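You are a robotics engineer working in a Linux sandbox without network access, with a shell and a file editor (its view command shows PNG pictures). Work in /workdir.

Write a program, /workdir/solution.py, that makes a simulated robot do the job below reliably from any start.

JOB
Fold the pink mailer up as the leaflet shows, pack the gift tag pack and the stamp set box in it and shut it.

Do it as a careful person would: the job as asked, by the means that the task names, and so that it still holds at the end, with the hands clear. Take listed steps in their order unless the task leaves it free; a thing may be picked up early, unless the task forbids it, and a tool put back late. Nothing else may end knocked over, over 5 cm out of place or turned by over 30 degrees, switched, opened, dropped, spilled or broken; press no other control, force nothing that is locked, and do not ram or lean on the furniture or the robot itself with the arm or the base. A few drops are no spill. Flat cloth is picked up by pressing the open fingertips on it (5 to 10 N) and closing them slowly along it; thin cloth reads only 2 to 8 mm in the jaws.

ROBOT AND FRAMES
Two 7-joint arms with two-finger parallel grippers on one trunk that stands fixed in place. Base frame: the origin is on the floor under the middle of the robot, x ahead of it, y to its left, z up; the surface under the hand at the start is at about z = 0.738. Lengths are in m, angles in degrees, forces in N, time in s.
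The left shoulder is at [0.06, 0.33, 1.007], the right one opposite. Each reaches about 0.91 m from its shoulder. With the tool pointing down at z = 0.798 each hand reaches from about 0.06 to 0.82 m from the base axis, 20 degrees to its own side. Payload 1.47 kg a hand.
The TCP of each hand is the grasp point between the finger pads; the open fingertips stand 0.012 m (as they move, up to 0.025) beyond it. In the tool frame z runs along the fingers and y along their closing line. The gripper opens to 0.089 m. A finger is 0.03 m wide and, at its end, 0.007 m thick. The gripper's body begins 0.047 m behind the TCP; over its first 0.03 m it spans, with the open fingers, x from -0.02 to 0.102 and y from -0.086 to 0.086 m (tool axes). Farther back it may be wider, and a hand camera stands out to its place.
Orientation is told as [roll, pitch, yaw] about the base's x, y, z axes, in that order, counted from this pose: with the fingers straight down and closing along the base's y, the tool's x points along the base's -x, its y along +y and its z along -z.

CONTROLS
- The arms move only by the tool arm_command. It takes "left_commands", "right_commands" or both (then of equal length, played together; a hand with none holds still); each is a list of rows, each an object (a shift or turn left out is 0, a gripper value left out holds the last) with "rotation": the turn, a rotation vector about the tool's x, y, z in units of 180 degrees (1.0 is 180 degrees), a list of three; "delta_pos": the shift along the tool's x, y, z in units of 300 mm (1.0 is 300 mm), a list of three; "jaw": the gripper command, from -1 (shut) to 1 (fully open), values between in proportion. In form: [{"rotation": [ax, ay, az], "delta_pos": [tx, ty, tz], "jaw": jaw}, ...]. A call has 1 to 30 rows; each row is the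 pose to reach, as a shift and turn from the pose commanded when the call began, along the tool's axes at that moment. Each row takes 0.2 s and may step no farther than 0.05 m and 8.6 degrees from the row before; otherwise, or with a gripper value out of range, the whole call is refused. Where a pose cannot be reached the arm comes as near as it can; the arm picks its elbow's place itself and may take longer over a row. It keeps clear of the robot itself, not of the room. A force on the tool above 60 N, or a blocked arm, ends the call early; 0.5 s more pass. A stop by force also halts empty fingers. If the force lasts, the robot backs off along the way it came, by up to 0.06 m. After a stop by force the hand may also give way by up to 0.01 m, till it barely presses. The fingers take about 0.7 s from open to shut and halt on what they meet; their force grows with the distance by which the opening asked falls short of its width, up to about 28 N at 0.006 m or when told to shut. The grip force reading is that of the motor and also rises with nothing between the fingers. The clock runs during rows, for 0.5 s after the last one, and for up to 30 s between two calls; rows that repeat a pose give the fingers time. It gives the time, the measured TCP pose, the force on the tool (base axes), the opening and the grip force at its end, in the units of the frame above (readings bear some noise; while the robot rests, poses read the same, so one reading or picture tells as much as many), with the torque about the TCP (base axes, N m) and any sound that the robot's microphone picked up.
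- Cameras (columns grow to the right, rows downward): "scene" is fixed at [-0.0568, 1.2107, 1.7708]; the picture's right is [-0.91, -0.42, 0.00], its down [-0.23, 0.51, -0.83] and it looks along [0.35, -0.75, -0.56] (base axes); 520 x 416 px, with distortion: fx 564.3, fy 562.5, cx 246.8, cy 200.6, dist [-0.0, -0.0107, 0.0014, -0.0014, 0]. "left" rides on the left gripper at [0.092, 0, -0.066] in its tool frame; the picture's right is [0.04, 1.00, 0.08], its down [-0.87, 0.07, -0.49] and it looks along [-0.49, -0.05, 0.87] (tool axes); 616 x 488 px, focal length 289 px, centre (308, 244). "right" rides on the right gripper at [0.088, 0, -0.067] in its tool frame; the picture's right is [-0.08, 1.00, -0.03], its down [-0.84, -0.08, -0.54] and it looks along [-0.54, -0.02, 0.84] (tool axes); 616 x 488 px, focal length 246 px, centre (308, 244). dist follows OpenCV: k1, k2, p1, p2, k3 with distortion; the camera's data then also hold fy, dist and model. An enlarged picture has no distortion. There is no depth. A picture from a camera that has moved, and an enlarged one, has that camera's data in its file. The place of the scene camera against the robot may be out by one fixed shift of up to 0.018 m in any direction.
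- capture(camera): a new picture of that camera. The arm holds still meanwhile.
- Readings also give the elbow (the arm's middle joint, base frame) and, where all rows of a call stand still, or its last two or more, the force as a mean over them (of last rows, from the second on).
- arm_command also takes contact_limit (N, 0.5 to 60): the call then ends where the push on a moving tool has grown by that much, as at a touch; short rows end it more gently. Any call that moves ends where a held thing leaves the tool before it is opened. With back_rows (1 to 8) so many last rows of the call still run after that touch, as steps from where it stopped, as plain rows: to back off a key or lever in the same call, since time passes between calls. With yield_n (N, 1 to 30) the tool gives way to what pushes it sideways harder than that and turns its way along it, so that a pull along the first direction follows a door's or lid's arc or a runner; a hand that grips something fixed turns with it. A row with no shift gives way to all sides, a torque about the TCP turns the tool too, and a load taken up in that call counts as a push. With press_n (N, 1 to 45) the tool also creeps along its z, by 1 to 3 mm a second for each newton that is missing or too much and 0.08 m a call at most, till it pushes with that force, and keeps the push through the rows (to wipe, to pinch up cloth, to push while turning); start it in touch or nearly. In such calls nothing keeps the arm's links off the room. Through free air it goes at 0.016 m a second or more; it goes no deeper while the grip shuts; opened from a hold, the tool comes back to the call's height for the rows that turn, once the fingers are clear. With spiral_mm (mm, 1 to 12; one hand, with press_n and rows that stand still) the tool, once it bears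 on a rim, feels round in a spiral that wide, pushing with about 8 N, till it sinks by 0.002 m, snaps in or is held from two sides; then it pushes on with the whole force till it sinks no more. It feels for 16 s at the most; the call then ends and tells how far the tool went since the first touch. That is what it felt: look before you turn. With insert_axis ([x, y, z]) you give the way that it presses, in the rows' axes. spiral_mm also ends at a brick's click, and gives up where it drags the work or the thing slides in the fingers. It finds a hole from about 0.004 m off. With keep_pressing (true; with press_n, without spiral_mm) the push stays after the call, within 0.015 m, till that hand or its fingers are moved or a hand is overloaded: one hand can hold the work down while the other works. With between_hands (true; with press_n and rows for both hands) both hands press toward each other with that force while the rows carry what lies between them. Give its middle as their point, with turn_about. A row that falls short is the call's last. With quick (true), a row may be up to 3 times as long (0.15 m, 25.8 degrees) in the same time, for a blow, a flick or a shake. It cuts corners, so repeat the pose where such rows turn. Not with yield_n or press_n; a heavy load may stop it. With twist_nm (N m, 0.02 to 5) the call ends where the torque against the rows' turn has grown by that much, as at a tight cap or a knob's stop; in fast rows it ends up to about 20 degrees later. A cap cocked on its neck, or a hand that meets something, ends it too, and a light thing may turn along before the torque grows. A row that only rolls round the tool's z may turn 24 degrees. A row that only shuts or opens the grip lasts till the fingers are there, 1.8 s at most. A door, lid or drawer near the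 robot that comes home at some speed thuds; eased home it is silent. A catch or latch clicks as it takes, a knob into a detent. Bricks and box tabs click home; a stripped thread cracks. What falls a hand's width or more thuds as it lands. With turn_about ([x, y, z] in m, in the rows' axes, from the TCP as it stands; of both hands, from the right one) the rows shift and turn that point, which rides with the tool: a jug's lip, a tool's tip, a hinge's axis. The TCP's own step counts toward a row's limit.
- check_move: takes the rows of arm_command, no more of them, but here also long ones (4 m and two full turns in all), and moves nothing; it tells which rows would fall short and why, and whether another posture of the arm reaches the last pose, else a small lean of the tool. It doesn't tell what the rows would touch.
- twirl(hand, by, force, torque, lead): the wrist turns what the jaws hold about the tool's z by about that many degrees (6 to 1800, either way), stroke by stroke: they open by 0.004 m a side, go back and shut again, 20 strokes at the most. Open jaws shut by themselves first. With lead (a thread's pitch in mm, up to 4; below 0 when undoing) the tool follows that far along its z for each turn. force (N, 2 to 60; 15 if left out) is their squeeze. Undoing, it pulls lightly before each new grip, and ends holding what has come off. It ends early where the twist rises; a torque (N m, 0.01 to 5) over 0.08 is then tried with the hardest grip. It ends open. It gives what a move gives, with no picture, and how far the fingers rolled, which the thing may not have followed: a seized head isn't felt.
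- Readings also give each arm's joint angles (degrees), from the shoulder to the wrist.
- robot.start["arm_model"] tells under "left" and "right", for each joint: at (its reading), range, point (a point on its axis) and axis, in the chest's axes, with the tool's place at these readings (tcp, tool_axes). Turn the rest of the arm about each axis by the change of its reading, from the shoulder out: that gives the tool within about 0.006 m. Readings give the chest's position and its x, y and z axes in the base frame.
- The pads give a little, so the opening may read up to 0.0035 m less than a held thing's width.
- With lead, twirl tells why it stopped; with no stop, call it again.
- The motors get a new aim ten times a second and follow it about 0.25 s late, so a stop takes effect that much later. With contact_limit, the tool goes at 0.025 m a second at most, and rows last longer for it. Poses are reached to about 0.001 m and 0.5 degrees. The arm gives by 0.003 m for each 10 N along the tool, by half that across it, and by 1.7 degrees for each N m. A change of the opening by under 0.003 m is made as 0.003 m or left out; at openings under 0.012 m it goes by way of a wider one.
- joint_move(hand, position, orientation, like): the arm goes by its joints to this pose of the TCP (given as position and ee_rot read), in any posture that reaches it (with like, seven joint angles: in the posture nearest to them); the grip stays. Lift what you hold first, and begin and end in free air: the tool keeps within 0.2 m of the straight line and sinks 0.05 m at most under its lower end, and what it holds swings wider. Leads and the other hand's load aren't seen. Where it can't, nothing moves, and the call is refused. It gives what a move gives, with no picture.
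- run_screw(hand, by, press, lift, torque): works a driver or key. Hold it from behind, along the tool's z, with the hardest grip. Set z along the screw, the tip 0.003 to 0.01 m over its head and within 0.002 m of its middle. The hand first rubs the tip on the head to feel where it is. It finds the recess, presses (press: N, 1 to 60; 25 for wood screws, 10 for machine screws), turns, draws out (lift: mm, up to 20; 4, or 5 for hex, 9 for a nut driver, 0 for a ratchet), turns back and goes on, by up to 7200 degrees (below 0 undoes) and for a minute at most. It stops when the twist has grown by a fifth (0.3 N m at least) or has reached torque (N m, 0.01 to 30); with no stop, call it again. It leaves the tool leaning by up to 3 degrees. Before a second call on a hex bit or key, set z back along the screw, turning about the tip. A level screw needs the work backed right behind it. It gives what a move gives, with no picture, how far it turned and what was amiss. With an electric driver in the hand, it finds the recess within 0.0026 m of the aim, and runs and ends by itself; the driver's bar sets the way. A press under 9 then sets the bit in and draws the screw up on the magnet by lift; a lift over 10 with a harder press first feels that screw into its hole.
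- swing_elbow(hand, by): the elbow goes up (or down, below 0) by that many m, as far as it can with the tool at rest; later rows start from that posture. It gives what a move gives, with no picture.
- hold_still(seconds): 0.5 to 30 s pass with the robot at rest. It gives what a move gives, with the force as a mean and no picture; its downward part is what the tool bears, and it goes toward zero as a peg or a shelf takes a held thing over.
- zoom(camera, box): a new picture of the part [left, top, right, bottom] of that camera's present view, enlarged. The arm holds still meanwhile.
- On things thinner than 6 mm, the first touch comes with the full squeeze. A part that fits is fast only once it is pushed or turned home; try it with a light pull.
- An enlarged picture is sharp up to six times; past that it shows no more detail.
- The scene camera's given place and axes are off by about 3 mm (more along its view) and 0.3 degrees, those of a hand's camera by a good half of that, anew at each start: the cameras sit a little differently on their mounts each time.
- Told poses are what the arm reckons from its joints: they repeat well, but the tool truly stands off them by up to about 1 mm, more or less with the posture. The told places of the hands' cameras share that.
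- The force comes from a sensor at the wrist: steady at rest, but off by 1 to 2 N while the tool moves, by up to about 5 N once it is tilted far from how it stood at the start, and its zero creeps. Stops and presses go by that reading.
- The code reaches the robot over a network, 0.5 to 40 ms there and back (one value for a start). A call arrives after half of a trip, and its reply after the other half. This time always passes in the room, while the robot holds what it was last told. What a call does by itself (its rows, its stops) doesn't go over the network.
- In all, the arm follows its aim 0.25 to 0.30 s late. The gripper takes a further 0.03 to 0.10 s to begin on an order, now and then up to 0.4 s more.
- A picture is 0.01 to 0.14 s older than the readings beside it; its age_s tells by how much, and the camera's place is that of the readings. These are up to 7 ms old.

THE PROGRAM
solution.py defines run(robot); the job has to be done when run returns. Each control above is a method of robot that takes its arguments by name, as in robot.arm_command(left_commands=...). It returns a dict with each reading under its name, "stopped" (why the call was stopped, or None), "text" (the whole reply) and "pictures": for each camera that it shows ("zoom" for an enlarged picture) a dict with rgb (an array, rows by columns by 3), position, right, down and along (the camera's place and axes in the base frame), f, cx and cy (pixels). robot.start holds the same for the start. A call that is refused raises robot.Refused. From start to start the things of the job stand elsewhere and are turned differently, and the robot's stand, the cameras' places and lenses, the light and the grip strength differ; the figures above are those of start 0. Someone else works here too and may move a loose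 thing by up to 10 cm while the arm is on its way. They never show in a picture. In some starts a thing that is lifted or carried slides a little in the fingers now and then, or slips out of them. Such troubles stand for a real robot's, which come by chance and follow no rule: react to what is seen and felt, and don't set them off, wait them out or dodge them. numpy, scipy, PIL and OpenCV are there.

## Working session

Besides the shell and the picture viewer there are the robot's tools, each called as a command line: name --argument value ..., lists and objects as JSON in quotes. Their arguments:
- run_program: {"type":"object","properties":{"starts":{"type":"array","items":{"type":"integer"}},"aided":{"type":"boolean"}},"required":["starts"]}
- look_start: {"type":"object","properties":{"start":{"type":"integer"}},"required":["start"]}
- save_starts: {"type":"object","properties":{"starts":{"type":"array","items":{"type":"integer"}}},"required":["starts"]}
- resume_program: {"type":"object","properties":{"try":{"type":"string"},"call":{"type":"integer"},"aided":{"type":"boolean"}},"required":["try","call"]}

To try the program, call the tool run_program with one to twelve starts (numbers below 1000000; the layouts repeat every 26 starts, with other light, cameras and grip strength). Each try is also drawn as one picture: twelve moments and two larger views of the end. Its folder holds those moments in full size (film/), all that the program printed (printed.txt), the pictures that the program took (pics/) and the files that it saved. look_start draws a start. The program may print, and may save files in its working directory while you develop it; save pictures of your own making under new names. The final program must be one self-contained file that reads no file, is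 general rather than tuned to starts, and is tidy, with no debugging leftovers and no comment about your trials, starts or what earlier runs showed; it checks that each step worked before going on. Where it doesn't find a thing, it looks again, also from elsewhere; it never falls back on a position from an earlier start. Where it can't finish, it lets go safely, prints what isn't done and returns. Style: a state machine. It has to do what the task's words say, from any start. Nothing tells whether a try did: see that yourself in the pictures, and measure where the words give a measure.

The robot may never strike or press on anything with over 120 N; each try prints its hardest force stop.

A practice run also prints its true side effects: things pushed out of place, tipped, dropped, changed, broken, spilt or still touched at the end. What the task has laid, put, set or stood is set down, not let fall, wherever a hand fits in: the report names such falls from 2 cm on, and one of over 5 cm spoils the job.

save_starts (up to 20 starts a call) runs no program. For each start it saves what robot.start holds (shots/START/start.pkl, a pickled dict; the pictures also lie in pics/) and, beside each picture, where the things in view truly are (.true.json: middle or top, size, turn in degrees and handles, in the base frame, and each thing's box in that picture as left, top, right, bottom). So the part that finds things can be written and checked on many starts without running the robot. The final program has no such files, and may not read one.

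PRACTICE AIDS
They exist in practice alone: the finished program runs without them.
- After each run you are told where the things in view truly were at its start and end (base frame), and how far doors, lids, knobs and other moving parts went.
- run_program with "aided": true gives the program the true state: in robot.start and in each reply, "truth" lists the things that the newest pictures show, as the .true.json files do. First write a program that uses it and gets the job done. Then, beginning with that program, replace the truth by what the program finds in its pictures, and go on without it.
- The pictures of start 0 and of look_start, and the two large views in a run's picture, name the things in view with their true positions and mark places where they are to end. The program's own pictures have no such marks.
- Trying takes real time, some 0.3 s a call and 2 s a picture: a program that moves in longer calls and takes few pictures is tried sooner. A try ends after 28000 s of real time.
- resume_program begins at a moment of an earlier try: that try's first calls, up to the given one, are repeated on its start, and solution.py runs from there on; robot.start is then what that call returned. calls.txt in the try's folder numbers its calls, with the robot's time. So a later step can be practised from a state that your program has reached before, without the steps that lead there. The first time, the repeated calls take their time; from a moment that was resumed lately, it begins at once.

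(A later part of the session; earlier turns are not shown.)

resume_program --try "067_start16" --call 130 --aided true

```text
start 16: the program ran to its end; ended at 565 s after 276 calls; force stops 0; side effects: swap box flap is still touched; picture: runs/068_start16/film.png
truly, at the start (base frame, m): pink mailer middle [0.512, 0.082, 0.748], turned 171.0 degrees; gift tag pack middle [0.53, 0.362, 0.756], turned 51.0 degrees; pink mailer inside top [0.512, 0.078, 0.749], turned 171.0 degrees; stamp set box middle [0.521, -0.248, 0.755], turned -133.0 degrees; pink mailer lid middle [0.487, -0.083, 0.748], turned to -0.0 degrees (shut 90.0, open 0.0); pink mailer tuck flap middle [0.475, -0.162, 0.748], turned to -0.0 degrees (shut 90.0, open 0.0); pink mailer right lid wing middle [0.388, -0.069, 0.748], turned to 0.0 degrees (shut 90.0, open 0.0); pink mailer back wall middle [0.499, -0.001, 0.748], turned to -0.0 degrees (shut 90.0, open 0.0); pink mailer left lid wing middle [0.585, -0.099, 0.748], turned to 0.0 degrees (shut 90.0, open 0.0); pink mailer right back ear middle [0.392, 0.017, 0.748], turned to 0.0 degrees (shut 90.0, open 0.0); pink mailer left back ear middle [0.607, -0.016, 0.748], turned to 0.0 degrees (shut 90.0, open 0.0); pink mailer right outer wall middle [0.394, 0.1, 0.748], turned to -0.0 degrees (shut 90.0, open 0.0); pink mailer right front ear middle [0.417, 0.181, 0.748], turned to -0.0 degrees (shut 90.0, open 0.0); pink mailer right wall top middle [0.361, 0.105, 0.748], turned to -0.0 degrees (shut 90.0, open 0.0); pink mailer left outer wall middle [0.63, 0.064, 0.748], turned to -0.0 degrees (shut 90.0, open 0.0); pink mailer right inner wall middle [0.328, 0.11, 0.748], turned to -0.0 degrees (shut 90.0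, open 0.0)
truly, at the end (base frame, m): pink mailer middle [0.462, -0.113, 0.862], turned -93.0 degrees; gift tag pack middle [0.451, -0.1, 0.858], turned -93.0 degrees; pink mailer inside top [0.466, -0.112, 0.863], turned -93.0 degrees; stamp set box middle [0.452, -0.083, 0.813], turned 87.0 degrees; pink mailer tuck flap middle [0.52, 0.065, 0.936], turned to -2.4 degrees (shut 90.0, open 0.0); pink mailer right lid wing middle [0.514, -0.046, 0.999], turned to 1.4 degrees (shut 90.0, open 0.0); pink mailer lid middle [0.517, -0.009, 0.906], turned to -1.3 degrees (shut 90.0, open 0.0); pink mailer right outer wall middle [0.46, -0.118, 0.956], turned to 89.5 degrees (shut 90.0, open 0.0); pink mailer right wall top middle [0.46, -0.089, 0.964], turned to 87.9 degrees (shut 90.0, open 0.0); pink mailer right inner wall middle [0.46, -0.115, 0.95], turned to 91.4 degrees (shut 90.0, open 0.0); pink mailer left lid wing middle [0.519, 0.029, 0.815], turned to 1.2 degrees (shut 90.0, open 0.0); pink mailer back wall middle [0.516, -0.085, 0.875], turned to 90.3 degrees (shut 90.0, open 0.0); pink mailer left wall top middle [0.464, -0.024, 0.807], turned to 89.0 degrees (shut 90.0, open 0.0); pink mailer front wall middle [0.408, -0.084, 0.873], turned to 89.4 degrees (shut 90.0, open 0.0); pink mailer left inner wall middle [0.464, -0.053, 0.799], turned to 91.0 degrees (shut 90.0, open 0.0); pink mailer left outer wall middle [0.464, -0.051, 0.792], turned to 89.6 degrees (shut 90.0, open 0.0)
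truly, parts that move: pink mailer lid turns from 90 (shut) to 0 (open) degrees: -0 at the start, -1.5 to 11.3 on the way, -1.3 at the end; pink mailer tuck flap turns from 90 (shut) to 0 (open) degrees: -0 at the start, -2.4 to 3.4 on the way, -2.4 at the end; pink mailer right lid wing turns from 90 (shut) to 0 (open) degrees: 0 at the start, 0 to 1.5 on the way, 1.4 at the end; pink mailer back wall turns from 90 (shut) to 0 (open) degrees: -0 at the start, -0 to 148.8 on the way, 90.3 at the end; pink mailer left lid wing turns from 90 (shut) to 0 (open) degrees: 0 at the start, 0 to 1.2 on the way, 1.2 at the end; pink mailer right back ear turns from 90 (shut) to 0 (open) degrees: 0 at the start, -29.5 to 146.2 on the way, 89.5 at the end; pink mailer left back ear turns from 90 (shut) to 0 (open) degrees: 0 at the start, -29.5 to 146.7 on the way, 89.5 at the end; pink mailer right outer wall turns from 90 (shut) to 0 (open) degrees: -0 at the start, -0 to 90.4 on the way, 89.5 at the end
While laying it at the table's edge: injected at slid
While folding the front wall: injected at folded
While folding the back wall: injected at turned
While folding the ears in: injected at ear folded
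While rolling the side walls: injected at lowered
While rolling the side walls: injected at g
While folding the tuck flap and the wings: injected at tuck
While letting go and looking again: the mailer does not look as it should
While letting go and looking again: the mailer does not look as it should
While letting go and looking again: the mailer does not look as it should
While letting go and looking again: the mailer does not look as it should
While letting go and looking again: the mailer does not look as it should
Not done: folding the tuck flap and the wings, shutting the lid
```

```bash
cd /workdir && sed -n '/RESUMED/,$p' runs/068_start16/log.txt | grep -v "see ERR\|untwist\| held \|gripped\| left " | sed 's/e([^)]*)//g' | cut -c1-125
```

```text
=== RESUMED
#130 175s press side R:F(4 -3 18) M(584 40 748) -3 t0 fw=88
#131 187s upright R:F(4 -3 23) M(587 41 748) -4 t0 bw=70 lid=11 tf=3
#132 190s folded L:F(-0 -1 3) R:F(4 -3 23) M(588 41 748) -4 t0 bw=124 lid=1 tf=1
#141 207s released R:F(5 -3 23) M(589 41 748) -4 t0 bw=88 lbe=-13 rbe=-13
  #147 see bw=88/87? lbe=-14/-13 rbe=-13/-13
#155 225s ear folded M(502 38 748) -4 t0 rbe=147
#155 225s TROUBLE fold_ears>st: injected at ear folded M(502 38 748) -4 t0 bw=84 fw=88 lfe=-19 low=0 lwt=0 lid=0 rbe=147 rfe=
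  #174 see rbe=98/74? rfe=-19/-19
#182 257s ear folded L:F(1 -0 3) M(503 38 748) -4 t0 bw=78 rbe=144
#185 265s ear folded L:F(-0 1 1) M(503 38 748) -3 t0 rbe=81 rfe=153
  #190 see rbe=85/81 rfe=89/86
#202 286s ear folded R:F(1 -0 4) M(502 37 748) -3 t0 bw=83 lbe=146
#205 295s ear folded R:F(0 1 3) M(504 37 748) -4 t0 bw=80 lbe=81 lfe=151
#214 310s lid pushed M(501 13 748) -3 t0 bw=88
#215 311s lifted M(503 12 762) -3 t9 row=8
#217 314s lowered M(503 13 748) -2 t0 liw=8 low=24 lwt=9 row=1
#217 314s TROUBLE roll_side_wall>st: injected at lowered M(503 13 748) -2 t0 bw=87 fw=89 lbe=81 lfe=86 liw=8 low=24 lwt=9 lid
  #235 see low=8/7? lwt=3/0 liw=-6/0
#243 345s lid pushed R:F(1 -1 5) M(502 12 748) -4 t0 bw=88 liw=0
#244 347s lifted M(504 10 761) -3 t9 low=7 lwt=0 row=9
#246 349s lowered R:F(1 -0 2) M(504 11 748) -3 t0 liw=6 low=25 lwt=6 row=1
#247 352s level L:F(-1 -0 2) R:F(1 0 3) M(504 10 748) -3 t0 bw=84 lbe=90 lfe=90 liw=12 low=90 lwt=75
#248 354s down L:F(1 0 2) R:F(-0 -0 3) M(504 12 748) -3 t0 liw=62 lwt=95
#250 357s g M(504 12 748) -4 t0 liw=102 lwt=77
#250 357s TROUBLE roll_side_wall>st: injected at g M(504 12 748) -4 t0 bw=85 fw=89 lbe=90 lfe=90 liw=102 llw=1 low=90 lwt=77 
  #267 see low=123/90 lwt=-0/77 liw=-4/102
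#275 387s lid pushed M(501 11 748) -3 t0 bw=91
#276 390s level M(501 11 748) -3 t0
#277 392s down M(501 11 748) -3 t0
#278 394s g L:F(2 1 -0) R:F(-2 -0 1) M(501 12 748) -3 t0
#279 397s i L:F(0 -4 17) L:w13.5 R:F(-3 1 3) M(502 12 748) -4 t0 liw=101 lwt=80 heard: click, click
#280 398s j R:F(1 -0 4) M(502 11 748) -3 t0
#283 402s pressed 65 L:F(-2 -6 18) R:F(0 1 2) M(502 11 748) -4 t0 liw=92 lwt=88
#299 421s lid pushed L:F(1 0 4) M(506 88 749) -3 t1
#300 423s lifted L:F(0 -0 3) M(506 89 763) -3 t9
#302 426s lowered L:F(0 -0 4) M(507 86 749) -4 t1 bw=90 riw=8 row=22 rwt=9
#303 429s level L:F(0 -0 5) R:F(1 -0 2) M(508 88 748) -4 t0 rbe=90 rfe=90 riw=12 row=90 rwt=76
#304 431s down L:F(0 -0 4) R:F(-1 0 1) M(508 87 748) -4 t0 riw=58 rwt=99
#306 435s g M(507 86 748) -4 t0 riw=101 rwt=78
#307 437s i L:F(-3 1 -1) R:F(5 -5 18) R:w13.5 M(508 87 748) -3 t0 rwt=80 heard: click, click
#308 439s j M(507 86 748) -4 t0 riw=99
#311 442s pressed 64 L:F(-1 2 -1) R:F(3 -4 15) M(508 87 748) -4 t0 riw=91 rwt=89
  #335 gift  [-327.    1.   -0.] err[-2. -1. -1.] -1 t0
#340 477s above L:w47.1 M(506 37 748) -4 t0
  #341 gift  [-35. -13.  77.] err[-2. -7. -2.] -0 t7
slid -2.3
#344 483s down 3 L:w47.1 M(507 36 748) -4 t0
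  #347 gift  [-34.  -5.   3.] err[ 1.  1. -1.] -0 t0
  #352 stamp None
  #361 stamp [289.  33.  -0.] err[-1.  0. -0.] -0 t0
#366 510s above R:w46.5 M(507 36 748) -4 t0
  #367 stamp [ 35. -11.  77.] err[-0. -2. -0.] 1 t7
slid 1.9
#370 515s down 3 R:w46.5 M(507 36 748) -4 t0
  #373 stamp [33. -8.  3.] err[-2.  1. -0.] 0 t0
#384 534s TROUBLE fold_tuck>st: injected at tuck R:F(-0 -0 5) M(496 -103 749) -3 t1 bw=90 fw=89 lfe=90 liw=91 llw=1 lid=-2 rb
#394 545s TROUBLE watch>measure: the mailer does not look as it should L:F(1 0 -1) M(464 -113 862) 175 t68 bw=91 fw=89 lbe=90
#397 550s TROUBLE watch>measure: the mailer does not look as it should L:F(1 -0 -2) M(461 -113 862) 177 t68 bw=90 fw=89 lbe=9
#400 555s TROUBLE watch>measure: the mailer does not look as it should L:F(1 0 -1) M(463 -112 861) 177 t67 bw=90 fw=89 lbe=90
#403 560s TROUBLE watch>measure: the mailer does not look as it should L:F(1 -0 -2) M(464 -112 861) 176 t68 bw=90 fw=89 lbe=9
#406 565s TROUBLE watch>measure: the mailer does not look as it should L:F(1 0 -1) M(462 -113 862) 177 t68 bw=90 fw=89 lbe=90
ARM l u336 z443 j3 109 j4 168 j5 91 j7 135
ARM r u410 z375 j3 26 j4 154 j5 91 j7 134
real time 818
```

```bash
cd /workdir && ls && wc -l src/*.py
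```

```text
__pycache__
b.sh
brief.sh
cal.py
calls.py
distr.py
ed.py
edgeeval.py
evalm.py
final
final.py
fk.py
ik.py
items.py
lg.sh
log.txt
ls1.py
ls2.py
ls3.py
lsim.py
mk.sh
mont.py
old
ortho.py
outline.py
pics
plan.py
psheet.py
r.sh
rec.py
replay.py
runs
series.py
sheet.py
shots
show.py
solution.py
src
start0
vt.py
x.sh
    56 src/dev.py
   124 src/eyes.py
    30 src/fake.py
    52 src/head.py
   558 src/job.py
   135 src/job1.py
    83 src/job2.py
   372 src/job_038.py
   149 src/machine.py
    63 src/model.py
   216 src/motion.py
     6 src/r1.py
    22 src/r2.py
     8 src/r3.py
    13 src/r4.py
     7 src/r5.py
    36 src/shim.py
   229 src/vision.py
    16 src/x.py
    14 src/xa.py
    11 src/xold.py
    16 src/xp.py
    25 src/xp2.py
    31 src/xp3.py
     8 src/xq.py
    17 src/xv.py
  2297 total
```

```bash
cd /workdir && cat src/machine.py && cat src/motion.py
```

```text
# ---------------------------------------------------------------- the state machine

class State(enum.Enum):
    """The job's steps in their order, and the state that follows a trouble."""
    SURVEY = 'finding the mailer'
    LINE_UP = "laying it at the table's edge"
    FRONT_WALL = 'folding the front wall'
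    BACK_WALL = 'folding the back wall'
    EARS = 'folding the ears in'
    SIDE_WALLS = 'rolling the side walls'
    PACK = 'packing the items'
    FLAPS = 'folding the tuck flap and the wings'
    SHUT = 'shutting the lid'
    DONE = 'done'
    RECOVER = 'letting go and looking again'


MOST_VISITS = 16                # of one step
MOST_RECOVERIES = 5             # in one step


class Job(Worker):
    """Each state checks what was last seen, works on what is amiss, if anything, and names the next state."""

    def __init__(self, robot):
        super().__init__(robot)
        self.step, self.latched = State.SURVEY, set()

    def on_survey(self):
        self.survey()
        return State.LINE_UP

    def lined_up(self):
        return abs(wrap(self.edge.heading + 180 - self.frame.heading)) < 5 and 22 < self.overhang(114.4) < 38

    def cleared(self):
        """Moves one item that is in the blank's way.  Returns whether none was."""
        for name in ITEMS:
            if self.way_out(name).any():
                self.clear(name)
                return False
        return True

    def on_line_up(self):
        if self.cleared():
            if self.lined_up() and self.hands.have_touched == set(HANDS):
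                return State.FRONT_WALL
            self.line_up()
        return State.LINE_UP

    def on_front_wall(self):
        if not self.edge:
            return State.SURVEY
        if self.angle('front wall') > 72:
            return State.BACK_WALL
        if not self.lined_up():
            return State.LINE_UP
        self.fold_front_wall()
        return State.FRONT_WALL

    def on_back_wall(self):
        if self.angle('back wall') > (85 if self.overfold['back wall'] < 158 else 78):
            return State.EARS
        if abs(wrap(self.edge.heading - self.frame.heading)) < 6 and 22 < self.overhang(-273) < 85:
            self.fold_back_wall()
        else:
            self.turn_round()
        return State.BACK_WALL

    def on_ears(self):
        for hand in self.nearer_first(self.bench.origin)[::-1]:
            if min(self.angle(f'{hand} front ear'), self.angle(f'{hand} back ear')) < 55:
                self.fold_ears(hand)
                return State.EARS
        return State.SIDE_WALLS

    def on_side_walls(self):
        for hand in self.nearer_first(self.bench.origin):
            if hand not in self.latched:
                if self.roll_side_wall(hand):
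                    self.latched.add(hand)
                self.watch()
                return State.SIDE_WALLS
        return State.PACK

    def on_pack(self):
        nearer = self.nearer_first(self.bench.origin)[0]
        for name in ITEMS:
            if self.eyes.filled and name not in self.packed and not self.items[name]:
                self.leave_front_wall()
                self.look_inside(nearer, name)
            if name in self.packed:
                continue
            item = self.locate(name)
            if not self.inside(item) and np.linalg.norm(self.way_out(name)) > 50:
                self.hold(OTHER[self.hand_for(item)], ASIDE)
                self.clear(name)
            elif np.linalg.norm(self.frame.to_base(CONTENTS) - self.bench.to_base(CONTENTS), axis=1).max() > 25:
                self.hold(self.holder or nearer)
            else:
                self.pack(name)
            return State.PACK
        return State.FLAPS

    def on_flaps(self):
        hands = self.nearer_first(self.bench.origin)
        if self.angle('tuck flap') < 40:
            self.fold_tuck(hands[0])
            return State.FLAPS
        for hand in hands:
            if self.angle(f'{hand} lid wing') < 75:
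                self.fold_wing(hand)
                return State.FLAPS
        return State.SHUT

    def on_shut(self):
        if self.angle('lid') > 85:
            return State.DONE
        self.shut()
        return State.SHUT

    def on_recover(self):
        self.let_go()
        if self.step is not State.SURVEY:
            self.items = dict.fromkeys(ITEMS)
            self.watch()
        return self.step


def run(robot):
    job, state, visits = Job(robot), State.SURVEY, collections.Counter()
    while state is not State.DONE:
        if state is not State.RECOVER:
            job.step = state
        visits[state, job.step] += 1
        if visits[state, job.step] > (MOST_RECOVERIES if state is State.RECOVER else MOST_VISITS):
            break
        try:
            state = getattr(job, f'on_{state.name.lower()}')(); guard(job, state, visits)
        except (Trouble, robot.Refused) as trouble:
            print(f'While {state.value}: {trouble}'); st(job, 'TROUBLE %s: %s' % (where(trouble), str(trouble)[:160]), True)
            state = State.RECOVER
    if state is State.DONE:
        print('The mailer is folded, packed and shut.'); log('DONE')
        return
    with contextlib.suppress(Trouble, robot.Refused):
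        job.let_go()
    steps = list(State)
    print('Not done:', ', '.join(step.value for step in steps[steps.index(job.step):steps.index(State.DONE)]))
# ---------------------------------------------------------------- moving the hands

DOWN = np.diag([-1.0, 1.0, -1.0])
FULL_JAW = 88.8
GIVE = 0.25                     # mm that the arm yields for each newton


def finger_reach(jaw):
    """How far the fingertips stand beyond the TCP at this opening."""
    return np.interp(jaw, [0, 15, 30, 45, 60, 75, FULL_JAW], [24, 24.7, 24.5, 23.2, 20.8, 17, 12])


class Pose:
    """A hand's pose, told by a point at its fingertips.

    yaw counts on past a half turn, so that blends stay in the wrist's range; lean is a level rotation vector.
    spot names the point: (x, y, finger) is that far from the tip of finger 1 or -1, or from midway for 0.
    """

    def __init__(self, point, yaw, lean=(0, 0), jaw=0.0, spot=(0, 0, 0)):
        self.values = np.r_[point, yaw, lean, jaw, spot].astype(float)
        self.point, self.yaw, self.lean, self.jaw, self.spot = self.values[:3], yaw, self.values[4:6], jaw, spot
        self.axes = rotation([*lean, 0]) @ rotation(Z * yaw) @ DOWN
        self.tcp = self.point - self.axes @ [spot[0], spot[1] + spot[2] * jaw / 2, finger_reach(jaw)]

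    @classmethod
    def of_axes(cls, point, axes, near_yaw, jaw, spot=(0, 0, 0)):
        turn = axes @ DOWN
        hinge = np.cross(Z, turn[:, 2])
        lean = hinge / max(np.linalg.norm(hinge), 1e-9) * math.degrees(math.atan2(np.linalg.norm(hinge), turn[2, 2]))
        yaw = bearing((rotation(-lean) @ turn)[:, 0])
        return cls(point, near_yaw + wrap(yaw - near_yaw), lean[:2], jaw, spot)

    def blend(self, other, share):
        values = self.values + (other.values - self.values) * share
        return Pose(values[:3], values[3], values[4:6], values[6], values[7:])

    def but(self, shift=0, jaw=None):
        return Pose(self.point + shift, self.yaw, self.lean, self.jaw if jaw is None else jaw, self.spot)

    def swung(self, pivot, turn):
        """This pose turned about a point by a rotation vector."""
        turn = rotation(turn)
        return Pose.of_axes(pivot + turn @ (self.point - pivot), turn @ self.axes, self.yaw, self.jaw, self.spot)


class Frame:
    """A level frame on the table; heading is the bearing of its v axis."""

    def __init__(self, origin, heading):
        self.origin, self.heading = np.array(origin, float), heading
        self.axes = rotation(Z * (heading - 90))

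    def to_base(self, point):
        return self.origin + np.asarray(point) @ self.axes.T

    def from_base(self, point):
        return (np.asarray(point) - self.origin) @ self.axes

    def turned(self, angle):
        return Frame(self.origin, wrap(self.heading + angle))

    def moved(self, origin, turn):
        return Frame(origin, self.heading + turn)

    def pose(self, hand, u, v, z, spin, out=0, near=0, jaw=0, spot=(0, 0, 0)):
        """A pose that mirrors with the hand: u counts toward that hand's side.

        The camera sticks out toward the robot at spin 0, toward the other hand at 90 and away from the robot
        at 180.  The hand leans to its own side by out and toward the robot by near.
        """
        side = SIDE[hand]
        yaw = self.heading - side * spin
        lean = rotation(self.axes[:, 0] * near) @ rotation(self.axes[:, 1] * side * out)
        return Pose.of_axes(self.to_base([side * u, v, z]), lean @ rotation(Z * yaw) @ DOWN, yaw, jaw,
                            (spot[0], -side * spot[1], -side * spot[2]))


class Hands:
    """Turns paths of poses into rows for arm_command.  load tells where a hand took up what it carries."""

    def __init__(self, robot):
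        self.robot, self.reply, self.heard = robot, robot.start, ''
        self.pose, self.aim, self.load = {}, {}, {}
        self.height_error, self.have_touched = dict.fromkeys(HANDS, 0), set()
        for hand in HANDS:
            spin = 360 if self.reply[f'{hand}_joint angles'][6] > 0 else 0
            self.take_measured(hand, -SIDE[hand] * spin, self.opening(hand))

    def measured(self, hand):
        axes = Rotation.from_euler('xyz', self.reply[f'{hand}_ee_rot'], degrees=True).as_matrix() @ DOWN
        return np.array(self.reply[f'{hand}_position']) * 1000 - Z * self.height_error[hand], axes

    def force(self, hand):
        return np.array(self.reply[f'{hand}_wrist_force'])

    def opening(self, hand):
        return self.reply[f'{hand}_grip_width'] * 1000

    def take_measured(self, hand, near_yaw, jaw):
        tcp, axes = self.measured(hand)
        self.pose[hand] = Pose.of_axes(tcp + axes[:, 2] * finger_reach(jaw), axes, near_yaw, jaw)
        self.aim[hand] = tcp - GIVE * self.force(hand), axes

    def touched(self, hand, height):
        """Corrects a hand that met the table at this height over it, and the other one till it has felt for itself."""
        for each in {hand} | set(HANDS) - self.have_touched:
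            self.height_error[each] += height
            self.pose[each] = self.pose[each].but(-Z * height)
            self.aim[each] = self.aim[each][0] - Z * height, self.aim[each][1]
        self.have_touched.add(hand)

    def wait(self, seconds):
        self.reply = self.robot.hold_still(seconds=seconds)
        self.heard += self.reply['text']

    def raise_elbow(self, hand):
        """Untwists the upper arm, which keeps the elbow clear of the walls and of what stands on the table."""
        with contextlib.suppress(self.robot.Refused):
            _, tilt, twist, *_ = self.reply[f'{hand}_joint angles']
            if abs(twist) > 20 and abs(tilt * sin(twist)) > 5:
                self.reply = self.robot.swing_elbow(hand=hand, by=0.3)
                self.take_measured(hand, self.pose[hand].yaw, self.pose[hand].jaw)
            pan, tilt, twist, *others = self.reply[f'{hand}_joint angles']
            if abs(twist) > 25:
                self.reply = self.robot.joint_move(hand=hand, position=self.reply[f'{hand}_position'],
                                                   orientation=self.reply[f'{hand}_ee_rot'],
                                                   like=[pan + twist, float(tilt * cos(twist)), 0, *others])
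                self.take_measured(hand, self.pose[hand].yaw, self.pose[hand].jaw); log('  #%d untwist' % CALL[0], hand[0], '%.0f>%.0f' % (twist, self.reply[f'{hand}_joint angles'][2]))

    def steps(self, paths, stride, swing):
        """Cuts the paths, which are played together, into steps of at most stride mm and swing degrees."""
        steps, last = [], {hand: self.pose[hand] for hand in paths}
        for index in range(max(map(len, paths.values()))):
            goal = {hand: path[min(index, len(path) - 1)] for hand, path in paths.items()}
            count = 1
            for hand in paths:
                fine = [last[hand].blend(goal[hand], share) for share in np.linspace(0, 1, 9)]
                for a, b in zip(fine, fine[1:]):
                    need = max(np.linalg.norm(b.tcp - a.tcp) / stride, abs(b.jaw - a.jaw) / 20,
                               np.linalg.norm(rotation_vector(a.axes.T @ b.axes)) / swing)
                    count = max(count, math.ceil(8 * need - 0.01))
            steps += [{hand: last[hand].blend(goal[hand], (i + 1) / count) for hand in paths} for i in range(count)]
            last = goal
        return steps

    def row(self, hand, pose):
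        tcp, axes = self.aim[hand]
        return {'delta_pos': ((pose.tcp - tcp) @ axes / 300).tolist(),
                'rotation': (rotation_vector(axes.T @ pose.axes) / 180).tolist(),
                'jaw': float(np.clip(2 * pose.jaw / FULL_JAW - 1, -1, 1))}

    def move(self, paths, stride=30, swing=8, holding=False, **options):
        """Plays {hand: poses}.  Returns False where the touch asked for with contact_limit ended it."""
        steps = self.steps(paths, stride, swing)
        while steps:
            batch = steps[:30]
            rows = {f'{hand}_commands': [self.row(hand, step[hand]) for step in batch] for hand in paths}
            self.reply = self.robot.arm_command(**rows, **options)
            self.heard += self.reply['text']
            stopped = self.reply['stopped'] or ''
            row = re.search(r'row (\d+)', stopped)
            done = int(row.group(1)) if row else len(batch)
            for hand, goal in batch[done - 1].items():
                tcp, axes = self.measured(hand)
                if stopped or 'press_n' in options:
                    self.take_measured(hand, goal.yaw, goal.jaw)
                elif np.linalg.norm(tcp - goal.tcp) > 8 + 2 * GIVE * np.linalg.norm(self.force(hand)):
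                    self.take_measured(hand, goal.yaw, goal.jaw)
                    raise Trouble(f'the {hand} hand fell short of its place')
                else:
                    self.pose[hand], self.aim[hand] = goal, (goal.tcp, goal.axes)
                    off = max(np.linalg.norm(tcp - goal.tcp), 2 * np.linalg.norm(rotation_vector(axes.T @ goal.axes)))
                    if off > 1 and np.linalg.norm(self.force(hand)) < 4:
                        self.aim[hand] = tcp, axes
            if 'as much as was asked' in stopped:
                return False
            if stopped and (holding or 'left the tool' not in stopped):
                raise Trouble(stopped)
            if stopped:
                steps = self.steps({hand: [step[hand] for step in steps[done - 1:]] for hand in paths}, stride, swing)
            else:
                steps = steps[done:]
        return True

    def travel(self, paths):
        """A fast move through free air."""
        self.move(paths, stride=80, swing=22, quick=True)

    def press(self, hand, pose, force):
        """Sets the fingertips down at this pose and leaves them pressing."""
        self.move({hand: [pose.but(Z * 2)]})
        self.move({hand: [pose] * 3}, press_n=force, keep_pressing=True)

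    def lift(self, *hands):
        """Takes pressing hands off the work."""
        self.nudge({hand: self.pose[hand].but(Z * 22) for hand in hands})

    def nudge(self, goals):
        """A short move of hands that may be under load.  How far the arms had yielded shows only afterwards."""
        rows = {f'{hand}_commands': [self.row(hand, goal)] * 3 for hand, goal in goals.items()}
        self.reply = self.robot.arm_command(**rows)
        for hand, goal in goals.items():
            self.take_measured(hand, goal.yaw, goal.jaw)

    def draw_back(self, hand, height):
        """Opens the fingers a little, backs the hand off along them and raises it to this height."""
        self.take_measured(hand, self.pose[hand].yaw, self.opening(hand))
        for step in range(12):
            pose = self.pose[hand]
            if pose.point[2] > height - 10:
                break
            self.nudge({hand: pose.but(jaw=min(pose.jaw + 15, FULL_JAW)) if step == 0
                        else pose.but(-pose.axes[:, 2] * 30 if step < 5 else Z * 30)})
```

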